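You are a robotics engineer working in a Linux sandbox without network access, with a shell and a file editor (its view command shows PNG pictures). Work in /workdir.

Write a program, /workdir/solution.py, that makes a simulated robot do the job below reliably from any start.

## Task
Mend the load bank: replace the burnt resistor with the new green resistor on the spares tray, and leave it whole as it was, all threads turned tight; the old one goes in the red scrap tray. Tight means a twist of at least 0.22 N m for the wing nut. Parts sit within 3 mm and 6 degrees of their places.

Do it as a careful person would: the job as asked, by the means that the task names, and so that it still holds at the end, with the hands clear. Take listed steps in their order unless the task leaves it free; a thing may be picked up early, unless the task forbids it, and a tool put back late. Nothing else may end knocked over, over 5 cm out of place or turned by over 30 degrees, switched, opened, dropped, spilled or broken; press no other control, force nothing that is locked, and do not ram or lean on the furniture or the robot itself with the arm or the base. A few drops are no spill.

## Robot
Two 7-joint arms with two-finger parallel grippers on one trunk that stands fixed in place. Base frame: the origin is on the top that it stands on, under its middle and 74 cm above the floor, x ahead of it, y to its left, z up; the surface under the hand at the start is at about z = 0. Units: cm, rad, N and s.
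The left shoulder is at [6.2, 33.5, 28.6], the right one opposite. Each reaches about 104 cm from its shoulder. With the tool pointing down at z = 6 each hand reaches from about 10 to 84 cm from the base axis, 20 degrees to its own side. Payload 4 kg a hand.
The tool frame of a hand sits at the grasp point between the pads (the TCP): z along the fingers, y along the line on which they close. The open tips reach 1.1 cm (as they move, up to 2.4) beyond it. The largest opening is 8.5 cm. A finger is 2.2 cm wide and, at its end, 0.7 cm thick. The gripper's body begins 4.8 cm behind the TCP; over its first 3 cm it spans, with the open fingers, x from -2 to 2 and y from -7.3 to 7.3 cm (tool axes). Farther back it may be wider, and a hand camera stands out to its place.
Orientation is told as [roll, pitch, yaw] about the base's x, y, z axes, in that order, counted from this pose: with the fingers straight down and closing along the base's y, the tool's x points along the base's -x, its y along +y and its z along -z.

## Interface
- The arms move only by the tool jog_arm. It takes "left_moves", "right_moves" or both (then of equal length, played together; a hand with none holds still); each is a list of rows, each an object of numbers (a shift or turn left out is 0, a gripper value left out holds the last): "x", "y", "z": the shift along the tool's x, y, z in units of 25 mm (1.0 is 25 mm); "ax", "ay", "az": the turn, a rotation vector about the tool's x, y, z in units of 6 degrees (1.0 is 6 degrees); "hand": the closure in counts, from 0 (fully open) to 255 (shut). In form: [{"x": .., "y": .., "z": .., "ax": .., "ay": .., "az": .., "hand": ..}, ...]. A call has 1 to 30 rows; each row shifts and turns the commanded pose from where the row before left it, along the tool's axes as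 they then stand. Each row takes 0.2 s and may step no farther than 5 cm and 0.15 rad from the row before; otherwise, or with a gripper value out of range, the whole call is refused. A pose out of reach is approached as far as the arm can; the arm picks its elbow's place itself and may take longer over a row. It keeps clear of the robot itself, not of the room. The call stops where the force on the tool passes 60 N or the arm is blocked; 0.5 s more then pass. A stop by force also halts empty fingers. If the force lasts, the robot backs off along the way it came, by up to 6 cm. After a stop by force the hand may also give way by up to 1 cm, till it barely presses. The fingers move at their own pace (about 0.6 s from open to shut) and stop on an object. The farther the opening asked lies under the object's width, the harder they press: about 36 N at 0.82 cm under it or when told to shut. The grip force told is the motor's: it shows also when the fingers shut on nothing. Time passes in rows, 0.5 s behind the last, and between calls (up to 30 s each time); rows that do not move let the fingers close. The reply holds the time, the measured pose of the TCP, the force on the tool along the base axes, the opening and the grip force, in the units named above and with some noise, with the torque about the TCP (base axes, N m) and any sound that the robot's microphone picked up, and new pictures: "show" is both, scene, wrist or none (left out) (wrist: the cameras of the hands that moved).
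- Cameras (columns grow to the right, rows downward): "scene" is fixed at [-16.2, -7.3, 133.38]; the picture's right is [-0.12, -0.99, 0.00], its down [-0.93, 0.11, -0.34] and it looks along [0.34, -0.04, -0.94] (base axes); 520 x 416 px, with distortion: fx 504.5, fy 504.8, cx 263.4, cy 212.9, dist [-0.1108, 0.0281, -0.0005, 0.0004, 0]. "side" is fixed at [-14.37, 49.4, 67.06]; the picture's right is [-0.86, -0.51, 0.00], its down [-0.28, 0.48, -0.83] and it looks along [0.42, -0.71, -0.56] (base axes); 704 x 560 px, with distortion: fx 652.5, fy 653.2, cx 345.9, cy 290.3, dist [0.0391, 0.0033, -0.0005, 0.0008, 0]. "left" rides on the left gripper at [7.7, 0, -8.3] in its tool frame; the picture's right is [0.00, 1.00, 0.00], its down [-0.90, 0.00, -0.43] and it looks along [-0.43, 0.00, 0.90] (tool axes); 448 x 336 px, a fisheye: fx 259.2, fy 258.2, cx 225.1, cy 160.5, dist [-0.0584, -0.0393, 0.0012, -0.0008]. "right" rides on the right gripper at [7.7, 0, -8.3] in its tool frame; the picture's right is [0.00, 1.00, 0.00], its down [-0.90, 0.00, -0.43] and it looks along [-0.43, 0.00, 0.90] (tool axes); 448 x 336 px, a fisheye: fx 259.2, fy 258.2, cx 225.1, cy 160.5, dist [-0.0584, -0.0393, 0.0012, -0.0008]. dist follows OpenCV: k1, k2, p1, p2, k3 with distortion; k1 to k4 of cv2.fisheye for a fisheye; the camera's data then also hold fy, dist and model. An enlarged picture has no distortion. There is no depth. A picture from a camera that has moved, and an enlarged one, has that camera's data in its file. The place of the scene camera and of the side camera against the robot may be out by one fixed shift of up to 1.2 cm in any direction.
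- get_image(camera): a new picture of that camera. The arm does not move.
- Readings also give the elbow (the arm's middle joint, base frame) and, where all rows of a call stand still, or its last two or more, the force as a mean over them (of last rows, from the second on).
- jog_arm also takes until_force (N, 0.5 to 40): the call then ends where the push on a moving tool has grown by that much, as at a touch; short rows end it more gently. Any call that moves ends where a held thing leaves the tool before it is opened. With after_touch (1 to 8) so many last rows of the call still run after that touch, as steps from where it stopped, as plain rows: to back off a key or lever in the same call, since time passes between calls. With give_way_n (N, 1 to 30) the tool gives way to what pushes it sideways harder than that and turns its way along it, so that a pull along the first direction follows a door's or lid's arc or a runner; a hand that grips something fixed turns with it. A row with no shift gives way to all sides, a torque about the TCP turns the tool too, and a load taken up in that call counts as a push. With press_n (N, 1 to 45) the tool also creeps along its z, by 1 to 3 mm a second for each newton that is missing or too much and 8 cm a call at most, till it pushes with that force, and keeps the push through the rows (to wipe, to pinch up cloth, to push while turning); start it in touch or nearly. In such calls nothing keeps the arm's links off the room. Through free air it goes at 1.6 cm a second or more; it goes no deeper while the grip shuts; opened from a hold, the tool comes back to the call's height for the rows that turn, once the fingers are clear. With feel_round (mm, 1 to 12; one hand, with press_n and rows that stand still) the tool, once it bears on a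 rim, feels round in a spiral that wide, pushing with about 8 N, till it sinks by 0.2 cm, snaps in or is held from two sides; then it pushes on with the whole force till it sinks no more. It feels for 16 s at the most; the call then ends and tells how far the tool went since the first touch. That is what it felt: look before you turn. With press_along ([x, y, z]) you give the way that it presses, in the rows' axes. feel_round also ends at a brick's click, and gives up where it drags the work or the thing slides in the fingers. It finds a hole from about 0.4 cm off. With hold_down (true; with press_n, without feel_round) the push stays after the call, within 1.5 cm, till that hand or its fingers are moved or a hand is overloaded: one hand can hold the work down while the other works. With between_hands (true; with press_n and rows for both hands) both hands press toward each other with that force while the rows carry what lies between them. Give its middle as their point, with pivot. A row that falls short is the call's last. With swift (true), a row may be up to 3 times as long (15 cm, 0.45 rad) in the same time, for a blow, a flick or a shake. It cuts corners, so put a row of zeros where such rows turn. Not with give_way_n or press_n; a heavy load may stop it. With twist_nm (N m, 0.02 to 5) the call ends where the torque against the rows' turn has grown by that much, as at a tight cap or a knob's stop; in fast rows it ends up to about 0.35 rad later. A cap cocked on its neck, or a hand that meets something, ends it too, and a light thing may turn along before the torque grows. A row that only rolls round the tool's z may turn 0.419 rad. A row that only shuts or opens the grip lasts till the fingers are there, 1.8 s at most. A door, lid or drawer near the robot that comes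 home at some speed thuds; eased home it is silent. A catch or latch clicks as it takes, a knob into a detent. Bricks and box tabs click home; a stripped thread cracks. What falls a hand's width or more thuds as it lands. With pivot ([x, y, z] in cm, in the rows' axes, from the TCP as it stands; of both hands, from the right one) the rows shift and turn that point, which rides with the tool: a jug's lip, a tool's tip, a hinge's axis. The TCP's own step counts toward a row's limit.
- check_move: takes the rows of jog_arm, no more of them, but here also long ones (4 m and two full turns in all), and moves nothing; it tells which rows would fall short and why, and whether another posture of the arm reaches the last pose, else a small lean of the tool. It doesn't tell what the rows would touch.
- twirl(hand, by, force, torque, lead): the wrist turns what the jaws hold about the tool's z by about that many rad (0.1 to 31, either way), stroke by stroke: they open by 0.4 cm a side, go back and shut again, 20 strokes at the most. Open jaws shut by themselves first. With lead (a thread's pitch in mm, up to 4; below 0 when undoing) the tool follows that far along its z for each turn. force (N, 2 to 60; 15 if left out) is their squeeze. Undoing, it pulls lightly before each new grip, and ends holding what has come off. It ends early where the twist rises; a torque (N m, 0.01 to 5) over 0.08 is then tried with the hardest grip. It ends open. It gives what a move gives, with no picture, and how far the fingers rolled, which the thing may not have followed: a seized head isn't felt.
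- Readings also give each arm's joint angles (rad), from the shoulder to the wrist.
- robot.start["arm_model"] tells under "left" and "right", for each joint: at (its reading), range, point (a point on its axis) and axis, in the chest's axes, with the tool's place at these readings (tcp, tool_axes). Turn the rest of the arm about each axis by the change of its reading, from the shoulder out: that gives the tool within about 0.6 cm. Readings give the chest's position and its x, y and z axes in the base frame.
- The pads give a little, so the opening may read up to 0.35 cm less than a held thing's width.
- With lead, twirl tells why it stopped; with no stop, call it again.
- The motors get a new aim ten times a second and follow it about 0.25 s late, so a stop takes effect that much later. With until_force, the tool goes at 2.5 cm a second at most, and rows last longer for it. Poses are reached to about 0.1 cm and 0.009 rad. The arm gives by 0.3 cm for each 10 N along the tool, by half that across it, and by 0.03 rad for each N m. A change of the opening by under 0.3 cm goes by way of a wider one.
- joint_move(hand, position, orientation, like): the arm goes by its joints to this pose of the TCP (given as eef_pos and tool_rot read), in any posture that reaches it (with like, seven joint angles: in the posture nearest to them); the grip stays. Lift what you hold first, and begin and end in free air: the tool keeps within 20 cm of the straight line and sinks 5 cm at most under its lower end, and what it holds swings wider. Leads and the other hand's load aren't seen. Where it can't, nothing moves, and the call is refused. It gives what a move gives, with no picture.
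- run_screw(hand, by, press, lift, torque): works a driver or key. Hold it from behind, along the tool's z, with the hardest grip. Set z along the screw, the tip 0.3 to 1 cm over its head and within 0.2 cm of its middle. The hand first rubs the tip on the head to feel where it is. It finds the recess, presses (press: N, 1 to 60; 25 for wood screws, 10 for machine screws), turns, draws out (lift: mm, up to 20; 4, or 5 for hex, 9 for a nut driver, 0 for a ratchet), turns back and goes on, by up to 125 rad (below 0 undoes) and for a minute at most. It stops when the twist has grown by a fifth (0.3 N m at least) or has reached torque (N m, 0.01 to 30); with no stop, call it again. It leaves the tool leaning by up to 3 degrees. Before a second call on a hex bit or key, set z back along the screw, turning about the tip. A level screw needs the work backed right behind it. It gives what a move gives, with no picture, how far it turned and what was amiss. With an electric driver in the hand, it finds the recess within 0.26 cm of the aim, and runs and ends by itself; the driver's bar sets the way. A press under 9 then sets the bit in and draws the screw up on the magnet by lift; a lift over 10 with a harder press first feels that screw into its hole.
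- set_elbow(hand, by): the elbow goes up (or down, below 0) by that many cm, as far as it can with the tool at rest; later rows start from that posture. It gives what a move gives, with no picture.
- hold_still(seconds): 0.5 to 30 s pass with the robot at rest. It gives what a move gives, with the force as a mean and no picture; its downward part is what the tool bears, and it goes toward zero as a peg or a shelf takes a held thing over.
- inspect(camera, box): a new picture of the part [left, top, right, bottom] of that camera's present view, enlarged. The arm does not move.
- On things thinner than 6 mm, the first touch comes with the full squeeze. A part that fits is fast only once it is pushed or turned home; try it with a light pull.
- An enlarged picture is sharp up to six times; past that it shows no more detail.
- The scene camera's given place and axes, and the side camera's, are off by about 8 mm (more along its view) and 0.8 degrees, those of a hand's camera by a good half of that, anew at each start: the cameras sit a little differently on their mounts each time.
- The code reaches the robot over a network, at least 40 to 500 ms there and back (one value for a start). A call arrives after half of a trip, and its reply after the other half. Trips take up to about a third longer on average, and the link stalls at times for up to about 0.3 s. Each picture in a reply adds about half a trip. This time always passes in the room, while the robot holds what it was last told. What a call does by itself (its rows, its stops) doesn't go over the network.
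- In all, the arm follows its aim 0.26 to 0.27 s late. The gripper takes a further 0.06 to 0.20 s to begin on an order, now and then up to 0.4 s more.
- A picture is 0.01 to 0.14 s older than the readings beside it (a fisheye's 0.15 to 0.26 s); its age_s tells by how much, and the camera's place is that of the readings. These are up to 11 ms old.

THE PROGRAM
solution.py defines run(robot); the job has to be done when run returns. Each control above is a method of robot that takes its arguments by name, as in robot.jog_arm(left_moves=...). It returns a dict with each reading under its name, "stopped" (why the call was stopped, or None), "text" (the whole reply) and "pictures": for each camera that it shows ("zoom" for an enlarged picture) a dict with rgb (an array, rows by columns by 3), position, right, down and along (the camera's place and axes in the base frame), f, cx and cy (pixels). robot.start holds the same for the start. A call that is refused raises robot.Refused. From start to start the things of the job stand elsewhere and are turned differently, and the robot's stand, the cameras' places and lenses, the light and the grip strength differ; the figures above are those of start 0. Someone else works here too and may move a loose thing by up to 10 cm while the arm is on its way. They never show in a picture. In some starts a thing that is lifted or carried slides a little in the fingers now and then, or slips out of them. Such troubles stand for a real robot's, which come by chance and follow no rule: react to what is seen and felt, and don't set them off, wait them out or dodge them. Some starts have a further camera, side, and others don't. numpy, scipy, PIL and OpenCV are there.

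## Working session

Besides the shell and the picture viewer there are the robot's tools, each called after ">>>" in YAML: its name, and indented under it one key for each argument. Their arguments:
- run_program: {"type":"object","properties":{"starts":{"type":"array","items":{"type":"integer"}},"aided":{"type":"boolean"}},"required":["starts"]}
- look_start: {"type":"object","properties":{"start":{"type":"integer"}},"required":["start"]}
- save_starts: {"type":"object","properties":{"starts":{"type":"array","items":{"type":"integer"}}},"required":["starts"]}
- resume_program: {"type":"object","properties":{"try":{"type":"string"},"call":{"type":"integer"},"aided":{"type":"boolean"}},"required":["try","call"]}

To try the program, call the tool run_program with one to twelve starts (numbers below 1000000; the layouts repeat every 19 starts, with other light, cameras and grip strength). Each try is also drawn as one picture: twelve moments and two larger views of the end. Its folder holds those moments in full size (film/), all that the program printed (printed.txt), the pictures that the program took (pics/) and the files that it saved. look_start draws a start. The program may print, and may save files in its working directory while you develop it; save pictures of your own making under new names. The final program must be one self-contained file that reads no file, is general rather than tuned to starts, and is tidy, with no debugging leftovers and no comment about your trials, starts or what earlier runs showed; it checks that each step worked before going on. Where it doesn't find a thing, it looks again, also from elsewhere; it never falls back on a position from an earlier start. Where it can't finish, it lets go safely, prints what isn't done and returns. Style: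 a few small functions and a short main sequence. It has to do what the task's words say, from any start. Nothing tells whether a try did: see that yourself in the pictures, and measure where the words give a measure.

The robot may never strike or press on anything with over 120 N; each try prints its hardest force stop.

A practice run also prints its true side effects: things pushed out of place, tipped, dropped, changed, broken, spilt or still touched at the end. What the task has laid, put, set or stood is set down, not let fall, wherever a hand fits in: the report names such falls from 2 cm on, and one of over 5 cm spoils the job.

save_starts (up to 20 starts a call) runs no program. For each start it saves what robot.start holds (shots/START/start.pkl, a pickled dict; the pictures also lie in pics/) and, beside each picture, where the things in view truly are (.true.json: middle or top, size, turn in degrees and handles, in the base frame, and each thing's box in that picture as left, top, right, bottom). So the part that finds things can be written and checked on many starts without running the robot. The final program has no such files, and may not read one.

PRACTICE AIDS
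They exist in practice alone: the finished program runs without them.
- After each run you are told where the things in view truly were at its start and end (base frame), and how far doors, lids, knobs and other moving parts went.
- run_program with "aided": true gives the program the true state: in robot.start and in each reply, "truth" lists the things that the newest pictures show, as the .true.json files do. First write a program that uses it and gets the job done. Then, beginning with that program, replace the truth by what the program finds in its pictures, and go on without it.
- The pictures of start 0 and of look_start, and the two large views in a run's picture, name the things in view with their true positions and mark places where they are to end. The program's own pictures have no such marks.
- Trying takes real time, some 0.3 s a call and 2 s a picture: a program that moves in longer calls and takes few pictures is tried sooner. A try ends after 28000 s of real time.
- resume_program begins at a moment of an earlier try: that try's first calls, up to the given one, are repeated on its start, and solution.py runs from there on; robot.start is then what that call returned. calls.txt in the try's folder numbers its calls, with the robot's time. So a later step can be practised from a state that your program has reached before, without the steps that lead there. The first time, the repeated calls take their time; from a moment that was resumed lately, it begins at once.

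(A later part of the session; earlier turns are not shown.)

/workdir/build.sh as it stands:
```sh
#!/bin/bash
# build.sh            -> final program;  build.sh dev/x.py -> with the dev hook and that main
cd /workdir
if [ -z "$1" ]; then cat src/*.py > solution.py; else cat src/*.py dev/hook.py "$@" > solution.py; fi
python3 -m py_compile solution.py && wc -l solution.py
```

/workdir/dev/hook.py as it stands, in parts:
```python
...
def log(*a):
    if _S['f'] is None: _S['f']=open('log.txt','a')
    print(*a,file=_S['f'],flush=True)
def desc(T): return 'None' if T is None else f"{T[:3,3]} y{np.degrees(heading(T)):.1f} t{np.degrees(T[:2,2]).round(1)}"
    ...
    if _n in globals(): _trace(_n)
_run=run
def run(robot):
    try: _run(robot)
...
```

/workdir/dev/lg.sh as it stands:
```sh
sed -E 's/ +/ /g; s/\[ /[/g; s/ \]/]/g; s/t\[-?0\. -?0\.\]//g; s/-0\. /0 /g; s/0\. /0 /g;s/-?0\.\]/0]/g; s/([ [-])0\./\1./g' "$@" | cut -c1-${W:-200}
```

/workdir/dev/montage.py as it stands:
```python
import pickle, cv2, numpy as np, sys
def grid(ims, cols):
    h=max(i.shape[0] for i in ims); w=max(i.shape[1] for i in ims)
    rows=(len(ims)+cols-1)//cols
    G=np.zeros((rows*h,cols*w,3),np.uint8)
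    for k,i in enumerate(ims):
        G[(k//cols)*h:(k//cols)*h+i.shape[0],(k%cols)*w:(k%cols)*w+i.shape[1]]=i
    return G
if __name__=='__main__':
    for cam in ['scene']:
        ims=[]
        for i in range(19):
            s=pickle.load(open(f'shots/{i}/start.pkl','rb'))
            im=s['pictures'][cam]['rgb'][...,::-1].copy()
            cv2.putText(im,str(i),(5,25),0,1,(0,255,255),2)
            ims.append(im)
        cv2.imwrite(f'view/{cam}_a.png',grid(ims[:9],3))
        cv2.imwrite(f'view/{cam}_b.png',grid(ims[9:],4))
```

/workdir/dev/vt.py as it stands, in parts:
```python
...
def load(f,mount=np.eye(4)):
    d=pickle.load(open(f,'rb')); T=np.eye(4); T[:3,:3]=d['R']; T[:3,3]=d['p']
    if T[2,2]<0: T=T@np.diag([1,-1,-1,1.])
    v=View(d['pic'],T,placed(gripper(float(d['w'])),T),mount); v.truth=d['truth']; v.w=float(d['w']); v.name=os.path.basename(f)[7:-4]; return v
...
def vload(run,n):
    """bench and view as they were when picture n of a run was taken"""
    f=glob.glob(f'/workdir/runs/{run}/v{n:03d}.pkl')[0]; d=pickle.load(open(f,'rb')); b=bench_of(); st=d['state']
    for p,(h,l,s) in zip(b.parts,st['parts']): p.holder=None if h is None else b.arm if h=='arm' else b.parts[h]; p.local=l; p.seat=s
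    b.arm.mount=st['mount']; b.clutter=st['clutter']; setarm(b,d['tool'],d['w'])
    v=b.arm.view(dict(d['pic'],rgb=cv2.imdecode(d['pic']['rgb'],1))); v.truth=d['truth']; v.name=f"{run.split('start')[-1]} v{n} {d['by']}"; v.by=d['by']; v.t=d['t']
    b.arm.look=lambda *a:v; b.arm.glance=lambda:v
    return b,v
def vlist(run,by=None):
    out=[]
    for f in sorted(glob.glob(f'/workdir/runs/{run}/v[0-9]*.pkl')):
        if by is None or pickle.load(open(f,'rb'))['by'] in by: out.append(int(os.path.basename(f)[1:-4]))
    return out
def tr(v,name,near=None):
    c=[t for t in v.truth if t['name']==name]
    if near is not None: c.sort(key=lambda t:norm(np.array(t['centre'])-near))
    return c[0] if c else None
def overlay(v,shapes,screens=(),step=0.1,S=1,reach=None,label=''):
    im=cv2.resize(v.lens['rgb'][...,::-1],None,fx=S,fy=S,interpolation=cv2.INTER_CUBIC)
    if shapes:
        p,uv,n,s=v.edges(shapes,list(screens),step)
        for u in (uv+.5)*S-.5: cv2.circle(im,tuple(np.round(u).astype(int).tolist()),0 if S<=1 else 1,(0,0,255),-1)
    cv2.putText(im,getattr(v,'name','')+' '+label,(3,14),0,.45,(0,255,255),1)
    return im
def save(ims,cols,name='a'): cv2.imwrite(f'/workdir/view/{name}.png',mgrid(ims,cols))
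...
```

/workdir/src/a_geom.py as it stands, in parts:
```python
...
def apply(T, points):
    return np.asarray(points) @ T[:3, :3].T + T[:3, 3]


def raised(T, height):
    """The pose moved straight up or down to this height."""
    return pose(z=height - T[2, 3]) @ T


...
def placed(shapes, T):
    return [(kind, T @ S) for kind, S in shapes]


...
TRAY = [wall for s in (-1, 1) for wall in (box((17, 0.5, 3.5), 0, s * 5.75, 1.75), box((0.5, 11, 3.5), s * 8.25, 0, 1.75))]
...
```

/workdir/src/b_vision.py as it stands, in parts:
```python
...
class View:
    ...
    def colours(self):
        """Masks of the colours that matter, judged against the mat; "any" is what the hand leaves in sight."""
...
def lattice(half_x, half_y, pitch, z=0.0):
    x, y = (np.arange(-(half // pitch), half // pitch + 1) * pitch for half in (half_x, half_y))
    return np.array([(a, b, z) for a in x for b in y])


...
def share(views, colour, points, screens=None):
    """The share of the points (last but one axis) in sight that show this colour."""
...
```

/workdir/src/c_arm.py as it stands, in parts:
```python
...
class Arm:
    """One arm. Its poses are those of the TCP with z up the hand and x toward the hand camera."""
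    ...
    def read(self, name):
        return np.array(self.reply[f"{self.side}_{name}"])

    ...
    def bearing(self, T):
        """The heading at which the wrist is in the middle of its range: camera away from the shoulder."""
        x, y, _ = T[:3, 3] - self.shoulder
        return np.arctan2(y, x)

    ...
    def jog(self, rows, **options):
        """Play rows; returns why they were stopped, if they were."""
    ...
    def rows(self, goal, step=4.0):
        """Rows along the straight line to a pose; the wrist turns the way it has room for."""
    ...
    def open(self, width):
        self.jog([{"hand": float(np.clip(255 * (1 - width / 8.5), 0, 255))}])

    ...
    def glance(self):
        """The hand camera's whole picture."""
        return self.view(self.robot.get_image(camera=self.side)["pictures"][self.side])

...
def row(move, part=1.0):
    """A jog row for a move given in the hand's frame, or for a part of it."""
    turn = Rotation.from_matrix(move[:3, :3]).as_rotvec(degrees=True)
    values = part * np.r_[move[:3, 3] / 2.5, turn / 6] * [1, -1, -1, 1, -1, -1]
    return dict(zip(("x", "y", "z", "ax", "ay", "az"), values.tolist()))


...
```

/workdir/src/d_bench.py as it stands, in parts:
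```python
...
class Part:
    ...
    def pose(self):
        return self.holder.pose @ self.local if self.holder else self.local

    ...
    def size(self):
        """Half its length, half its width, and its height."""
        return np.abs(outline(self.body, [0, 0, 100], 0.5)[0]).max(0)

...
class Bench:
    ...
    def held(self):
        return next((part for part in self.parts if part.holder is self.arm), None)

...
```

```bash
cd /workdir && for s in 0 11; do dev/lg.sh runs/014_start$s/log.txt | grep -v "guess_bank\|^ File\|~~\|^ [a-z]*[.(= ]" | cut -c1-170; dev/lg.sh runs/014_start$s/log.txt | grep "fit.*survey"; done; dev/lg.sh runs/014_start15/log.txt | grep -v "^ File\|~~" | awk '/> set_aside clamp/{f=1} f' | head -30| cut -c1-190; grep -n "def roll" -A4 dev/lib.py; grep -E "seek|examine (scrap|new)" runs/014_start15/log.txt | dev/lg.sh | head -20
```

```text
0.0 > survey 
 9.3 ljog20 [29.88 50.16 35.02] y180.0 t[-.1 .1] F=[.2 -.3 .1] Mz=0.0 w=8.51 
 13.8 rjog7 [34.91 -24.73 38.48] y-151.2 t[-.2 .1] F=[-.9 -.3 -.6] Mz=-.04 w=8.51 
 19.6 rjog26 [25.67 -13.59 32.92] y44.4 t[.2 .2] F=[.1 -.3 .4] Mz=-.01 w=8.51 
19.6 = examine load bank -> True at [27.61 -13.77 0] y81.1  d [.05 -1.9 0] y0.2  cpu 6.0
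 27.2 rjog4 [30.67 -11.1 35.93] y41.9 t[-.2 -.2] F=[.5 -.8 -.7] Mz=0.02 w=8.51 
 30.9 rjog14 [32.88 -9.24 27.07] y-50.1 t[.3 0] F=[1.1 -.1 1.] Mz=0.01 w=8.51 
 33.4 rjog6 [22.32 -18.2 26.83] y-50.1  F=[0 -.2 .8] Mz=-.04 w=8.51 
 37.1 rjog14 [24.58 -16.61 24.12] y41.8 t[-.2 -.4] F=[-.2 -.3 -.3] Mz=0.01 w=8.51 
 40.8 rjog14 [22.54 -18.37 27.01] y133.3 t[-.1 .5] F=[-.4 .3 .8] Mz=0.02 w=8.51 
 43.3 rjog6 [32.62 -9.03 26.88] y133.2 t[.2 -.3] F=[-.3 0 .2] Mz=0.01 w=8.51 
43.3 > seek scrap tray
 72.0 rjog3 [32.53 -9.16 33.16] y133.2 t[0 -.4] F=[-.3 -.2 .3] Mz=-.03 w=8.51 
 74.0 rjog9 [29.91 -2. 33.35] y116.5 t[0 -.4] F=[.2 -.9 .2] Mz=-.01 w=8.51 OUT 
Traceback (most recent call last):
<run_path>.Stuck: the arm did not get to [22. 17. 33.]: out of reach

END 74.0 real 181 cpu 41
 fit v13 survey n36 seen .70 d [.11 -.11 0] y0.0 
 fit v13 survey n36 seen .70 d [0 0 0] y-.0 
 fit v13 survey n4 seen .16 d [.05 -.02 0] y-.0 
 fit v13 survey n4 seen .74 d [-.02 -.01 0] y-.0 
0.0 > survey 
 11.4 ljog20 [29.92 50.04 34.87] y180.0 t[-.2 .2] F=[.5 .6 0] Mz=0.01 w=8.49 
 20.1 rjog30 [21.47 -16.26 33.] y47.2 t[-.2 .1] F=[.1 -.5 0] Mz=0.0 w=8.54 
20.1 = examine load bank -> True at [20.03 -13.97 0] y123.7  d [2.74 .01 0] y-.0  cpu 6.6
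 28.9 rjog4 [22.53 -10.74 35.99] y53.5 t[.1 -.2] F=[.9 -.3 .1] Mz=0.06 w=8.54 
 33.5 rjog14 [24.27 -8.53 27.02] y-37.6 t[0 .2] F=[1.4 .5 -1.2] Mz=0.0 w=8.54 
 36.6 rjog6 [15.71 -19.53 27.02] y-38.1 t[.3 -.1] F=[0 .2 -.2] Mz=0.0 w=8.54 
 41.3 rjog14 [17.64 -17.08 24.02] y53.3 t[-.1 .3] F=[.4 .4 0] Mz=-.01 w=8.54 
 46.0 rjog14 [16.09 -19.77 26.99] y145.1 t[-.1 -.4] F=[-.1 -1.4 0] Mz=-.03 w=8.54 
 49.0 rjog6 [23.78 -8.2 26.93] y145.5  F=[.9 .5 -.9] Mz=0.02 w=8.54 
Traceback (most recent call last):
<run_path>.Stuck: the load bank is not seen well enough

END 49.0 real 122 cpu 26
 fit v13 survey n36 seen .41 d [-.26 -.24 0] y-.3 
 fit v13 survey n36 seen .40 d [-.02 -.01 0] y-.0 
667.7 > set_aside clamp bar
667.7 > grasp clamp bar
 670.5 rjog1 [25.46 1.98 22.9] y106.6 t[.4 .1] F=[.4 -.1 -.1] Mz=0.02 w=4.21 
670.5 = choose_grip clamp bar -> [0 0 2.55] y180.0  at [13.54 -6.86 14.5] y-82.4  d [0 0 0] y0.0  local [0 0 14.5] y0.0  cpu .1
 672.5 rjog5 [13.47 -6.79 23.13] y97.6 t[.1 -.4] F=[0 .1 -.2] Mz=0.01 w=4.21 
 fit v87 recognise n28 seen .61 d [.04 0 0] y-.2 
 fit v87 recognise n28 seen .61 d [.29 .04 0] y-.2 
672.5 = examine load bank -> True at [13.62 -6.9 0] y-82.5  d [.05 .08 0] y-.2  cpu 2.2
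 679.5 rjog13 {'until_force': 4.0} [13.8 -7.21 16.91] y97.6 t[0 .2] F=[-.4 -1.1 0] Mz=0.0 w=4.21 
 680.6 settle 1.1s miss [.02 -.04 -.03] F=[.2 .1 -1.]
 682.0 rjog1 [13.62 -6.96 17.01] y97.2 t[0 .2] F=[-.2 -.4 .7] Mz=-.01 w=2.2 
682.0 = close_on clamp bar -> True at [13.62 -6.9 14.5] y-82.5  d [0 0 0] y0.0  local [.07 -.01 -2.51] y-179.8 t[-.2 0] cpu .0
682.0 > lift clamp bar
 684.7 rjog10 {'until_force': 7} [13.58 -6.82 22.12] y97.2 t[0 .1] F=[-.1 .1 -1.4] Mz=-.03 w=2.2 
 fit v88 sight_held n3 seen .73 d [-.05 -.12 0] y-.1 t[0 .1]
684.7 = sight_held clamp bar -> None at [13.71 -6.79 19.61] y-82.6 t[-.1 -.1] d [.05 .12 0] y-.1 t[0 -.1] local [.02 -.13 -2.51] y-179.8 t[-.2 .1] cpu .4
684.7 > park clamp bar
 693.2 rjog7 [31.51 2.3 21.74] y54.1 t[.1 -.2] F=[.1 -.4 -.5] Mz=0.01 w=2.2 
 703.2 rjog8 [31.59 -21.82 22.15] y23.3 t[.1 .4] F=[0 -.4 -1.] Mz=-.01 w=2.2 
 713.4 rjog6 [21.33 -7.27 22.35] y59.1 t[0 .2] F=[.3 1.1 -1.1] Mz=0.0 w=2.2 
 717.0 rjog12 [1.3 16.92 22.] y140.8  F=[-.3 -.8 -.5] Mz=0.01 w=2.2 
 727.7 rjog9 [-7.3 6.76 21.96] y138.0  F=[-.2 -.1 -.2] Mz=-.01 w=2.2 OUT 
Traceback (most recent call last):
63:    def roll(s,ang,dz=0):
64-        n=int(np.ceil(abs(ang)/0.41)); return [{'az':float(-np.degrees(ang)/6/n),'z':float(-dz/n/2.5)}]*n
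65-    def hand(s,w): return s.jog([{'hand':counts(w)}])
66-    def pic(s,cam=None): 
67-        r=s.robot.get_image(camera=cam or s.side); s.truth=r.get('truth'); return r['pictures'][cam or s.side]
42.7 > seek scrap tray
75.5 = examine scrap tray -> False at [17.13 16.57 0] y64.7  d [0 0 0] y0.0  cpu 4.6
83.0 = examine scrap tray -> False at [20.73 23.77 0] y64.7  d [0 0 0] y0.0  cpu 5.0
91.7 = examine scrap tray -> False at [15.33 9.37 0] y72.8  d [0 0 0] y0.0  cpu 4.6
110.1 = examine scrap tray -> False at [18.93 16.57 0] y64.7  d [0 0 0] y0.0  cpu 4.1
117.3 = examine scrap tray -> False at [15.33 11.17 0] y64.7  d [0 0 0] y0.0  cpu 4.0
124.4 = examine scrap tray -> False at [20.73 23.77 0] y72.8  d [0 0 0] y0.0  cpu 4.0
135.8 = examine scrap tray -> True at [18.13 17.57 0] y68.6  d [.72 1.06 0] y-4.2  cpu 3.9
135.8 = seek scrap tray -> None at [18.13 17.57 0] y68.6  d cpu 50.8
135.8 > seek new resistor
144.9 = examine new resistor -> True at [31.87 -10.12 0] y-139.2  d [-.34 0 0] y-139.2  cpu 2.3
144.9 = seek new resistor -> None at [31.87 -10.12 0] y-139.2  d cpu 4.2
```

```bash
cd /workdir && cat > /tmp/l.py <<'E'
import sys; sys.path.insert(0,'/workdir/dev')
from vt import *
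ims=[]
for n in vlist('014_start15',['is_free'])[:6]:
    b,v=vload('014_start15',n); p=b.held(); T=raised(p.pose,0); pts=apply(T,lattice(*p.size[:2]+2,.7))
    im=overlay(v,placed(p.body,T),label='%.2f'%share([v],'mat',pts,placed(p.body,p.pose))); im[v.colours['mat']<.5]//=2; ims.append(im)
for n in vlist('014_start15',['examine'])[1:8:3]+vlist('014_start18',['examine'])[1:2]:
    r='014_start15' if len(ims)<9 else '014_start18'
    b,v=vload(r,n); t=tr(v,'red scrap tray inside'); T=pose(*t['top'][:2],0,np.radians(t['yaw'])); ims.append(overlay(v,placed(TRAY,T),step=.3))
im=cv2.imread('/workdir/runs/014_start0/film.png'); ims.append(im[600:,70:570]); im=cv2.imread('/workdir/runs/014_start1/film.png'); ims.append(im[600:,70:570])
save(ims,4)
E
OMP_NUM_THREADS=1 python3 /tmp/l.py; for s in 12 15 18; do grep "fit v" runs/014_start$s/log.txt | awk '{k=$3" "$4; if($2!=last||k!=lk){if(last!="")a[lk]=a[lk]" "m; m=$6}else if($6>m)m=$6; last=$2; lk=k} END{for(k in a)print k":"a[k]}' | sed 's/ 0\./ /g' | cut -c1-200| sort; done
```

```text
guess_bank n8: 64 65
recognise n18: 67
recognise n22: 66 71
recognise n25: 74 71 72
recognise n28: 74 73
recognise n2: 99 83 97
recognise n32: 74 67 65 66 66 66 66 69 69 68 70 71 70 68 67 65 65 65 65 67 67 67 67 70 71 68 68 64
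recognise n36: 71 70 70 70 71 71 69 73 71 72 73 74 72 72 67 69 65 67 68 75 70 70 69 70 69 69 51
recognise n3: 86 88 88 85
recognise n4: 53 77 77 60 74 76
sight_held n3: 79 81 81 89 84 82 76 85 81 84
sight_held n4: 86 85 88 83 75 79 88 83 87 84 84 85
sight_nut n4: 89 75 80 81 84 83 80 85 82 85 80 80 82 88 76 83 83 81 85 86 86 85 80 84 76 85 84 83 83 86 82 84 85 85 79 84 84 84 84 71 78 86 83 83 83 85 83 85 84 81 82 84
survey n36: 73
survey n4: 80
guess_bank n8: 60 62
recognise n28: 61
recognise n2: 98
recognise n32: 66 60 62 65 65 65 65 64 66 67 65 67 66
recognise n36: 55 73 67 65 68 65 66 67 66 66 67 67 68 65
recognise n4: 41 24 23 44 21 23 45 60 68
sight_held n4: 76 76 76 80
sight_nut n4: 85 73 75 78 79 77 74 82 74 78 76 78 75 77 60 83 87 83 81 74 82 81 82 81 80 81
survey n36: 61
survey n4: 62
guess_bank n8: 62 72
recognise n2: 94
recognise n36: 67 82 73 73 73 74 71 74 74 76 75 73 74 76 75
recognise n4: 59
sight_held n4: 53
sight_nut n4: 85 82 81 82 81 82 85 87 80 82 84 82 85 84
survey n36: 72
survey n4: 74
```

View /workdir/view/a.png

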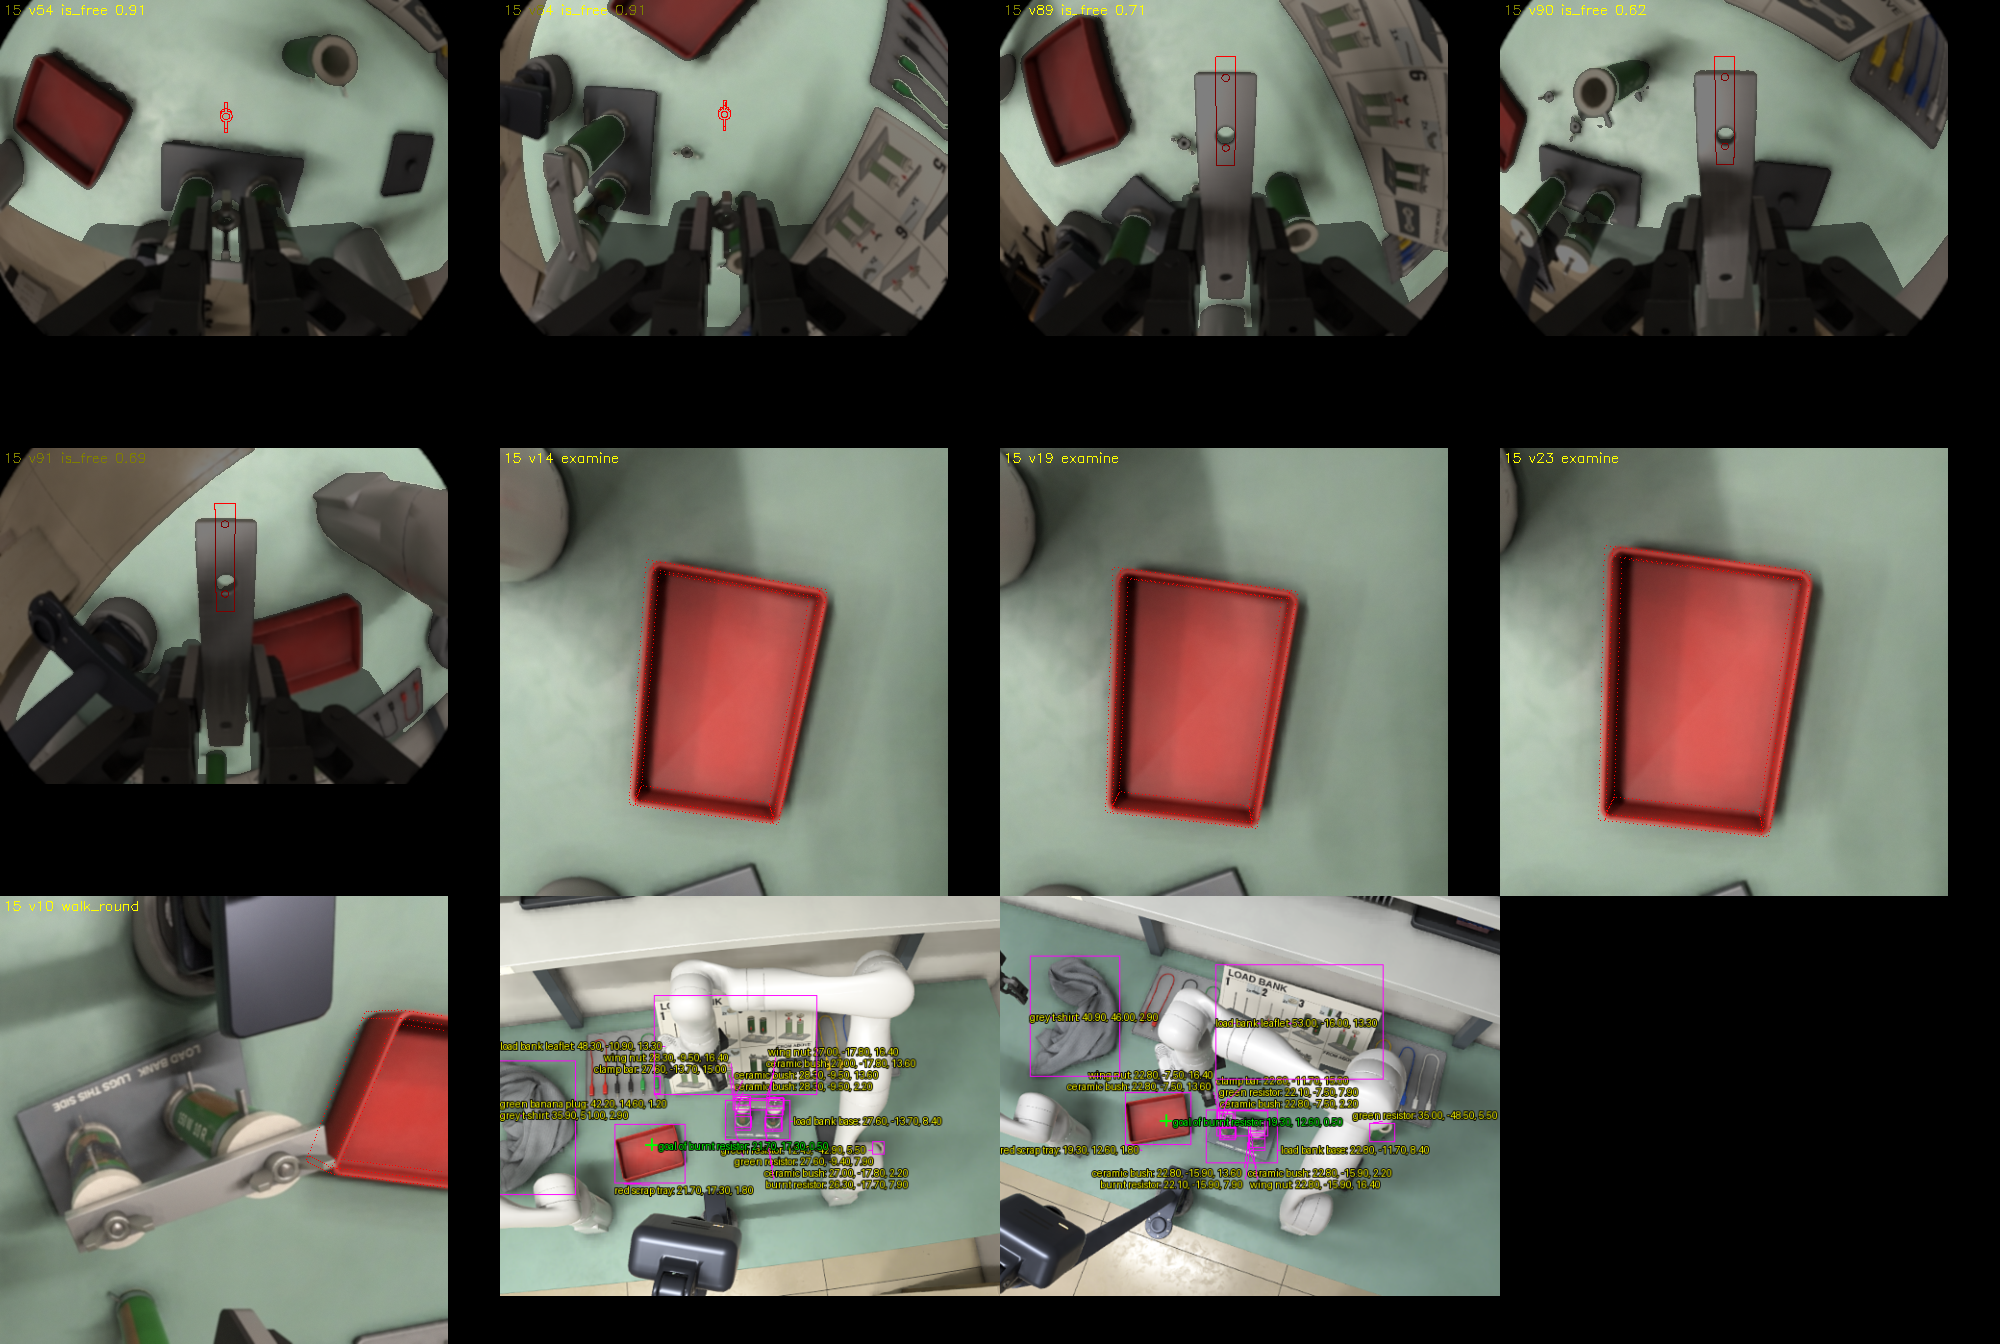

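```bash
cd /workdir && tail -3 runs/014_start0/calls.txt && python3 -c "
import pickle
st=pickle.load(open('shots/0/start.pkl','rb')); print(st['arm_model']['right']['range'])" && cat > dev/exp2.py <<'E'
def wake(robot,s=0):
    st=pickle.load(open(f'/workdir/shots/{s}/start.pkl','rb')); now=robot.start
    class R:
        start=st
        def __getattr__(self,k): return getattr(robot,k)
    a=Arm(R(),'right'); a.reply=now; return a
def J(a,tag=''): log(a.reply['t'],tag,desc(a.pose),'J',a.read('joint angles'),'E',a.read('elbow'),'OUT' if 'out of reach' in a.reply['text'] else '')
def nut(a):
    T=a.reply['truth']; n=min([t for t in T if t['name']=='wing nut'],key=lambda t:norm(np.array(t['centre'])-a.pose[:3,3])); b=[t for t in T if t['name']=='load bank base'][0]
    return f"nut {n['centre']} {n['yaw']} {n['tilt']} bank {b['centre']} {b['yaw']} {b['tilt']}"
def run(robot):
    a=wake(robot)
    if a.reply['t']<100:
        J(a,'at'); log(a.reply['text'][-400:]); log(a.reply['left_elbow'],a.reply['left_joint angles'])
        G=pose(22,17,33,1.27); log(robot.check_move(right_moves=a.rows(G))['text'][-600:])
        a.reply=robot.set_elbow(hand='right',by=30); J(a,'elbow'); log(a.reply['text'][-300:])
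        a.jog(a.rows(G)); J(a,'tray')
        for P in (pose(27,-18,18.1+5),pose(17.7,-20.2,23)):
            a.jog(a.rows(P@pose(yaw=a.bearing(P)-pi/2))); J(a,'rod')
            for i in range(2):
                a.jog([row(pose(yaw=pi/8))]*8); J(a,'ccw'); a.jog([row(pose(yaw=-pi/8))]*8); J(a,'cw')
            a.reply=robot.set_elbow(hand='right',by=30); J(a,'elbow')
        log('still',[robot.hold_still(seconds=1.5)['right_moment'] for i in range(5)]); log(robot.hold_still(seconds=1)['text'][:700])
        a.jog([{}]*4); log(a.reply['text'][:500])
    else:
        a.glance=lambda:robot.get_image(camera='right'); a.glance()
        def S(tag): log(a.reply['t'],tag,desc(a.pose),'F',a.read('force'),'M',a.read('moment'),'w',a.read('grip_width'),nut(a),(a.reply['stopped'] or '')[:60],[l for l in a.reply['text'].split('\n') if 'sound' in l or 'hear' in l])
        for i in range(9):
            a.jog([row(pose(z=.0022,yaw=.14))]+[{}]); S('turn')
            if a.read('moment')[2]<-.25: break
        z=a.pose[2,3]
        for i in range(8):
            a.jog([row(pose(z=.12))]+[{}]); S('pull')
            if a.read('force')[2]<-12: break
E
cat > /tmp/h.py <<'E'
s=open('/workdir/dev/hook.py').read()
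s=s.replace("_run=run\n","_run=run\n")
E
./build.sh dev/exp2.py
```

```text
26 56.5 s get_image
27 72.0 s jog_arm
28 74.0 s jog_arm
[[-3.05433, 3.05433], [-2.19911, 2.19911], [-3.05433, 3.05433], [0.03491, 2.53073], [-3.05433, 3.05433], [-2.04204, 2.04204], [-3.05433, 3.05433]]
1136 solution.py
```

>>> resume_program:
  try: "014_start0"
  call: 28
  aided: true

```text
start 0: the program ran to its end; ended at 126 s after 22 calls; force stops 0; side effects: none; picture: runs/015_start0/film.png
truly, at the start (base frame, cm): load bank base middle [27.6, -13.7, 8.4], turned -99.0 degrees; ceramic bush middle [28.3, -9.5, 2.2], turned -99.0 degrees; green resistor middle [27.6, -9.4, 7.9], turned -99.0 degrees; ceramic bush middle [28.3, -9.5, 13.6], turned -99.0 degrees; ceramic bush middle [27.0, -17.8, 2.2], turned -99.0 degrees; green resistor middle [12.4, -42.9, 5.5], turned -81.0 degrees; ceramic bush middle [27.0, -17.8, 13.6], turned -99.0 degrees; clamp bar middle [27.6, -13.7, 15.0], turned -99.0 degrees; wing nut middle [28.3, -9.5, 16.4], turned -99.0 degrees; wing nut middle [27.0, -17.8, 16.4], turned -99.0 degrees; burnt resistor middle [26.3, -17.7, 7.9], turned -99.0 degrees; red scrap tray inside top [21.7, 17.3, 0.5], turned -80.0 degrees; load bank leaflet middle [48.3, -10.9, 13.3], turned -91.0 degrees; green patch lead middle [52.7, 16.6, 0.8]; green banana plug middle [42.2, 14.6, 1.2], turned -90.0 degrees; green banana plug middle [42.2, 18.6, 1.2], turned -90.0 degrees
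truly, at the end (base frame, cm): load bank base middle [27.6, -13.7, 8.4], turned -99.0 degrees; ceramic bush middle [28.3, -9.5, 2.2], turned -99.0 degrees; green resistor middle [27.6, -9.4, 7.9], turned -99.0 degrees; ceramic bush middle [28.3, -9.5, 13.6], turned -99.0 degrees; ceramic bush middle [27.0, -17.8, 2.2], turned -99.0 degrees; green resistor middle [12.4, -42.9, 5.5], turned -81.0 degrees; ceramic bush middle [27.0, -17.8, 13.6], turned -99.0 degrees; clamp bar middle [27.6, -13.7, 15.0], turned -99.0 degrees; wing nut middle [28.3, -9.5, 16.4], turned -99.0 degrees; wing nut middle [27.0, -17.8, 16.4], turned -99.0 degrees; burnt resistor middle [26.3, -17.7, 7.9], turned -99.0 degrees; red scrap tray inside top [21.7, 17.3, 0.5], turned -80.0 degrees; spares tray middle [19.4, -35.4, 1.1], turned -88.0 degrees; grey t-shirt middle [35.9, 51.0, 2.9]; load bank leaflet middle [48.3, -10.9, 13.3], turned -91.0 degrees; yellow banana plug middle [42.2, -36.6, 1.2], turned -90.0 degrees
```

>>> resume_program:
  try: "014_start18"
  call: 131
  aided: true

```text
start 18: the program ran to its end; ended at 341 s after 18 calls; force stops 0; side effects: none; picture: runs/016_start18/film.png
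truly, at the start (base frame, cm): load bank base middle [19.4, -16.3, 8.4], turned -114.0 degrees; ceramic bush middle [21.2, -12.5, 2.2], turned -114.0 degrees; green resistor middle [20.5, -12.2, 7.9], turned -114.0 degrees; ceramic bush middle [21.1, -12.5, 13.6], turned -114.0 degrees; ceramic bush middle [17.7, -20.2, 2.2], turned -114.0 degrees; green resistor middle [30.8, -32.1, 5.5], turned 86.0 degrees; ceramic bush middle [17.7, -20.2, 13.6], turned -114.0 degrees; clamp bar middle [19.4, -16.3, 15.0], turned -114.0 degrees; wing nut middle [21.2, -12.5, 16.4], turned -114.0 degrees; wing nut middle [17.7, -20.2, 16.4], turned -114.0 degrees; burnt resistor middle [17.1, -19.9, 7.9], turned -114.0 degrees; red scrap tray inside top [18.7, 8.4, 0.5], turned -61.0 degrees; load bank leaflet middle [53.6, -15.8, 13.3], turned -93.0 degrees; green banana plug middle [47.2, 9.6, 1.2], turned -90.0 degrees; green patch lead middle [57.7, 11.6, 0.8]; green banana plug middle [47.2, 13.6, 1.2], turned -90.0 degrees
truly, at the end (base frame, cm): load bank base middle [19.5, -16.5, 8.4], turned -115.0 degrees; ceramic bush middle [21.2, -12.7, 2.2], turned -115.0 degrees; green resistor middle [20.6, -12.4, 7.9], turned -115.0 degrees; ceramic bush middle [21.2, -12.7, 13.6], turned -115.0 degrees; ceramic bush middle [17.7, -20.3, 2.2], turned -115.0 degrees; green resistor middle [30.8, -32.1, 5.5], turned 86.0 degrees; ceramic bush middle [17.7, -20.3, 13.6], turned -115.0 degrees; clamp bar middle [19.5, -16.5, 15.0], turned -115.0 degrees; wing nut middle [21.2, -12.7, 16.4], turned -115.0 degrees; wing nut middle [13.2, -24.9, 0.8], turned -54.0 degrees; burnt resistor middle [17.1, -20.0, 7.9], turned -115.0 degrees; red scrap tray inside top [18.7, 8.4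, 0.5], turned -61.0 degrees; spares tray middle [24.9, -40.5, 1.1], turned -94.0 degrees; grey t-shirt middle [40.9, 46.0, 2.9]; red scrap tray middle [18.7, 8.4, 1.8], turned -61.0 degrees; load bank leaflet middle [53.6, -15.8, 13.3], turned -93.0 degrees
```

```bash
cd /workdir; cat dev/exp2.py; echo ------; W=220 dev/lg.sh runs/015_start0/log.txt | tail -60; echo -----; W=220 dev/lg.sh runs/016_start18/log.txt | tail -60
```

```text
def wake(robot,s=0):
    st=pickle.load(open(f'/workdir/shots/{s}/start.pkl','rb')); now=robot.start
    class R:
        start=st
        def __getattr__(self,k): return getattr(robot,k)
    a=Arm(R(),'right'); a.reply=now; return a
def J(a,tag=''): log(a.reply['t'],tag,desc(a.pose),'J',a.read('joint angles'),'E',a.read('elbow'),'OUT' if 'out of reach' in a.reply['text'] else '')
def nut(a):
    T=a.reply['truth']; n=min([t for t in T if t['name']=='wing nut'],key=lambda t:norm(np.array(t['centre'])-a.pose[:3,3])); b=[t for t in T if t['name']=='load bank base'][0]
    return f"nut {n['centre']} {n['yaw']} {n['tilt']} bank {b['centre']} {b['yaw']} {b['tilt']}"
def run(robot):
    a=wake(robot)
    if a.reply['t']<100:
        J(a,'at'); log(a.reply['text'][-400:]); log(a.reply['left_elbow'],a.reply['left_joint angles'])
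        G=pose(22,17,33,1.27); log(robot.check_move(right_moves=a.rows(G))['text'][-600:])
        a.reply=robot.set_elbow(hand='right',by=30); J(a,'elbow'); log(a.reply['text'][-300:])
        a.jog(a.rows(G)); J(a,'tray')
        for P in (pose(27,-18,18.1+5),pose(17.7,-20.2,23)):
            a.jog(a.rows(P@pose(yaw=a.bearing(P)-pi/2))); J(a,'rod')
            for i in range(2):
                a.jog([row(pose(yaw=pi/8))]*8); J(a,'ccw'); a.jog([row(pose(yaw=-pi/8))]*8); J(a,'cw')
            a.reply=robot.set_elbow(hand='right',by=30); J(a,'elbow')
        log('still',[robot.hold_still(seconds=1.5)['right_moment'] for i in range(5)]); log(robot.hold_still(seconds=1)['text'][:700])
        a.jog([{}]*4); log(a.reply['text'][:500])
    else:
        a.glance=lambda:robot.get_image(camera='right'); a.glance()
        def S(tag): log(a.reply['t'],tag,desc(a.pose),'F',a.read('force'),'M',a.read('moment'),'w',a.read('grip_width'),nut(a),(a.reply['stopped'] or '')[:60],[l for l in a.reply['text'].split('\n') if 'sound' in l or 'hear' in l])
        for i in range(9):
            a.jog([row(pose(z=.0022,yaw=.14))]+[{}]); S('turn')
            if a.read('moment')[2]<-.25: break
        z=a.pose[2,3]
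        for i in range(8):
            a.jog([row(pose(z=.12))]+[{}]); S('pull')
            if a.read('force')[2]<-12: break
------
80.6 rod [27.08 -18.11 22.97] y-54.6 t[-.1 .1] J [2.43 .15 2.01 2.18 -.15 1.03 -1.29] E [1.92 -27.54 70.27] 
 84.3 rjog8 [27.17 -18.08 23.07] y125.8 t[-.3 .1] F=[.2 -.2 -.5] Mz=0.01 w=8.51 
84.3 ccw [27.17 -18.08 23.07] y125.8 t[-.3 .1] J [2.84 .07 2.35 2.17 -.05 1.02 1.74] E [3.31 -30.44 70.34] 
 87.3 rjog8 [27.24 -17.97 23.08] y-54.5 t[-.3 .2] F=[1.4 1.1 0] Mz=0.0 w=8.51 
87.3 cw [27.24 -17.97 23.08] y-54.5 t[-.3 .2] J [1.81 .84 2.12 2.17 -.69 1.5 -.4] E [.26 -1.79 56.49] 
 90.2 rjog8 [27.17 -18.16 23.05] y125.9 t[-.3 .1] F=[-.9 .9 -.1] Mz=-.01 w=8.51 
90.2 ccw [27.17 -18.16 23.05] y125.9 t[-.3 .1] J [2.57 .11 2.12 2.18 -.11 1.02 1.81] E [2.24 -28.9 70.47] 
 93.0 rjog8 [27.24 -18.04 23.12] y-54.5 t[-.3 .1] F=[-.1 -.5 -.4] Mz=-.03 w=8.51 
93.0 cw [27.24 -18.04 23.12] y-54.5 t[-.3 .1] J [1.75 .92 2.17 2.17 -.72 1.59 -.31] E [1.4 .62 53.81] 
96.0 elbow [27.23 -18.05 23.12] y-54.4 t[-.2 0] J [2.48 .13 2.05 2.17 -.13 1.03 -1.31] E [1.93 -28.15 70.11] OUT
 97.3 rjog3 [17.54 -20.2 22.99] y-42.5 t[-.2 0] F=[-.4 -.2 .2] Mz=-.01 w=8.51 
97.3 rod [17.54 -20.2 22.99] y-42.5 t[-.2 0] J [2.68 .51 2.44 2.35 -.34 1.21 -.79] E [-11.82 -21.88 65.35] 
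 100.9 rjog8 [17.69 -20.24 22.94] y137.9 t[-.1 .2] F=[-.9 0 .5] Mz=0.02 w=8.51 
100.9 ccw [17.69 -20.24 22.94] y137.9 t[-.1 .2] J [3.08 .35 2.62 2.34 -.19 1.11 2.05] E [-8.55 -30.12 67.96] 
 104.3 rjog8 [17.68 -20.26 22.94] y-42.5 t[-.2 0] F=[.4 .3 -.2] Mz=0.01 w=8.51 
104.3 cw [17.68 -20.26 22.94] y-42.5 t[-.2 0] J [2.27 .76 2.41 2.35 -.48 1.42 -.37] E [-11.36 -9.45 58.58] 
 107.5 rjog8 [17.6 -20.26 22.96] y138.0 t[-.1 .3] F=[.4 -.7 -.7] Mz=-.03 w=8.51 
107.5 ccw [17.6 -20.26 22.96] y138.0 t[-.1 .3] J [3.08 .35 2.62 2.34 -.18 1.11 2.05] E [-8.54 -30.51 67.95] 
 110.9 rjog8 [17.66 -20.19 22.95] y-42.5 t[0 .2] F=[.3 -.2 -.3] Mz=0.02 w=8.51 
110.9 cw [17.66 -20.19 22.95] y-42.5 t[0 .2] J [2.27 .76 2.4 2.35 -.48 1.42 -.37] E [-11.27 -9.32 58.7] 
113.2 elbow [17.67 -20.19 22.95] y-42.3 t[.1 .1] J [2.93 .39 2.53 2.35 -.24 1.14 -.99] E [-10.02 -28.06 67.25] OUT
still [[-.02, .01, -.02], [.0, .02, -.01], [-.03, .0, .01], [.01, .01, -.01], [-.03, -.02, .0]]
t: 125.0
left_eef_pos: [29.9, 50.12, 34.98]
left_tool_rot: [.0, .0, -.002]
left_force: [.9, .3, -.3]
left_mean force: [-.04, -.24, .13]
left_moment: [-.01, .02, .01]
left_grip_width: 8.51
left_grasp_force: .0
left_joint angles: [-1.751, .686, -1.993, 1.737, .621, 1.7, 2.889]
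left_elbow: [-.02, 58.41, 61.24]
right_eef_pos: [17.67, -20.19, 22.95]
right_tool_rot: [.003, .0, 2.403]
right_force: [.3, -.4, .2]
right_mean force: [-.01, -.02, .08]
right_moment: [.0, .02, .01]
right_grip_width: 8.51
right_grasp_force: .1
right_joint angles: [2.927, .393, 2.534, 2.346, -.241, 1.138, -.991]
right_elbow: [-10.0, -27.51, 67.62]
chest position: [.01, -.0, 28.59]
chest axes
 126.4 rjog4 [17.66 -20.19 22.95] y-42.3 t[.1 .1] F=[.3 .3 -.1] Mz=-.03 w=8.51 
t: 126.4
left_eef_pos: [29.9, 50.12, 34.98]
left_tool_rot: [.0, .0, -.002]
left_force: [-1.1, -.8, -.1]
left_mean force: [.07, -.27, .15]
left_moment: [-.01, .0, .0]
left_grip_width: 8.51
left_grasp_force: .1
left_joint angles: [-1.751, .686, -1.993, 1.737, .621, 1.7, 2.889]
left_elbow: [-.02, 58.41, 61.24]
right_eef_pos: [17.66, -20.19, 22.95]
right_tool_rot: [.003, .0, 2.403]
right_force: [.3, .3, -.1]
right_mean force: [.15, .07, .15]
right_moment: [-.02, .02, -.03]

-----
321.4 turn [17.71 -20.4 19.2] y-37.0 t[.2 0] F [-.2 -.8 .1] M [-.01 .02 -.01] w .27 nut [21.2, -12.7, 16.4] -115.0 0 bank [19.5, -16.5, 8.4] -115.0 0 []
322.6 turn [17.71 -20.4 19.19] y-28.7 t[.3 0] F [-.5 -.1 .2] M [-.01 0 0] w .27 nut [21.2, -12.7, 16.4] -115.0 0 bank [19.5, -16.5, 8.4] -115.0 0 []
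323.8 turn [17.71 -20.42 19.18] y-21.1 t[.2 .1] F [.9 -.7 -.7] M [0 .05 .02] w .27 nut [21.2, -12.7, 16.4] -115.0 0 bank [19.5, -16.5, 8.4] -115.0 0 []
325.0 turn [17.71 -20.42 19.18] y-13.1 t[.2 .2] F [-.5 .2 -.3] M [-.01 .01 .01] w .27 nut [21.2, -12.7, 16.4] -115.0 0 bank [19.5, -16.5, 8.4] -115.0 0 []
326.2 turn [17.7 -20.4 19.28] y-5.0 t[.1 .1] F [0 -.1 -.6] M [0 -.03 0] w .27 nut [21.2, -12.7, 16.4] -115.0 0 bank [19.5, -16.5, 8.4] -115.0 0 []
327.4 turn [17.7 -20.43 19.28] y3.1 t[.2 .1] F [-.6 -.1 .3] M [-.02 -.01 -.02] w .27 nut [21.2, -12.7, 16.4] -115.0 0 bank [19.5, -16.5, 8.4] -115.0 0 []
328.6 turn [17.7 -20.44 19.27] y11.2 t[.2 .3] F [.4 .3 -.3] M [.02 .01 -.01] w .27 nut [21.2, -12.7, 16.4] -115.0 0 bank [19.5, -16.5, 8.4] -115.0 0 []
329.8 turn [17.63 -20.51 19.27] y19.2 t[.2 .2] F [0 -.3 .1] M [.03 .01 -.01] w .27 nut [21.2, -12.7, 16.4] -115.0 0 bank [19.5, -16.5, 8.4] -115.0 0 []
330.9 turn [17.6 -20.44 19.23] y27.1 t[.1 .2] F [-.5 .5 -.2] M [-.04 -.01 -.01] w .27 nut [21.2, -12.7, 16.4] -115.0 0 bank [19.5, -16.5, 8.4] -115.0 0 []
332.1 pull [17.67 -20.47 19.34] y27.1 t[.1 .2] F [.1 -.3 .5] M [-.02 -.06 0] w .27 nut [21.2, -12.7, 16.4] -115.0 0 bank [19.5, -16.5, 8.4] -115.0 0 []
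333.3 pull [17.67 -20.49 19.43] y27.1 t[.1 .2] F [0 .5 -.3] M [-.04 -.03 -.03] w .27 nut [21.2, -12.7, 16.4] -115.0 0 bank [19.5, -16.5, 8.4] -115.0 0 []
334.5 pull [17.7 -20.49 19.65] y27.1 t[.1 .2] F [-.4 .4 0] M [0 0 -.02] w .27 nut [21.2, -12.7, 16.4] -115.0 0 bank [19.5, -16.5, 8.4] -115.0 0 []
335.6 pull [17.72 -20.42 19.79] y27.1 t[.1 .2] F [-.6 0 .6] M [-.03 0 -.01] w .27 nut [21.2, -12.7, 16.4] -115.0 0 bank [19.5, -16.5, 8.4] -115.0 0 []
336.8 pull [17.7 -20.41 19.87] y27.1 t[.1 .2] F [-.4 -.1 -.5] M [-.01 -.03 .01] w .27 nut [21.2, -12.7, 16.4] -115.0 0 bank [19.5, -16.5, 8.4] -115.0 0 []
338.0 pull [17.71 -20.41 20.09] y27.1 t[.1 .2] F [-.3 -.5 -.3] M [.02 .03 .01] w .27 nut [21.2, -12.7, 16.4] -115.0 0 bank [19.5, -16.5, 8.4] -115.0 0 []
339.3 pull [17.7 -20.42 20.17] y27.1 t[.1 .2] F [-.3 -.1 -.7] M [0 0 -.03] w .27 nut [21.2, -12.7, 16.4] -115.0 0 bank [19.5, -16.5, 8.4] -115.0 0 []
340.5 pull [17.64 -20.41 20.3] y27.0 t[.1 .2] F [.5 .1 .4] M [.03 .01 -.02] w .27 nut [21.2, -12.7, 16.4] -115.0 0 bank [19.5, -16.5, 8.4] -115.0 0 []
```

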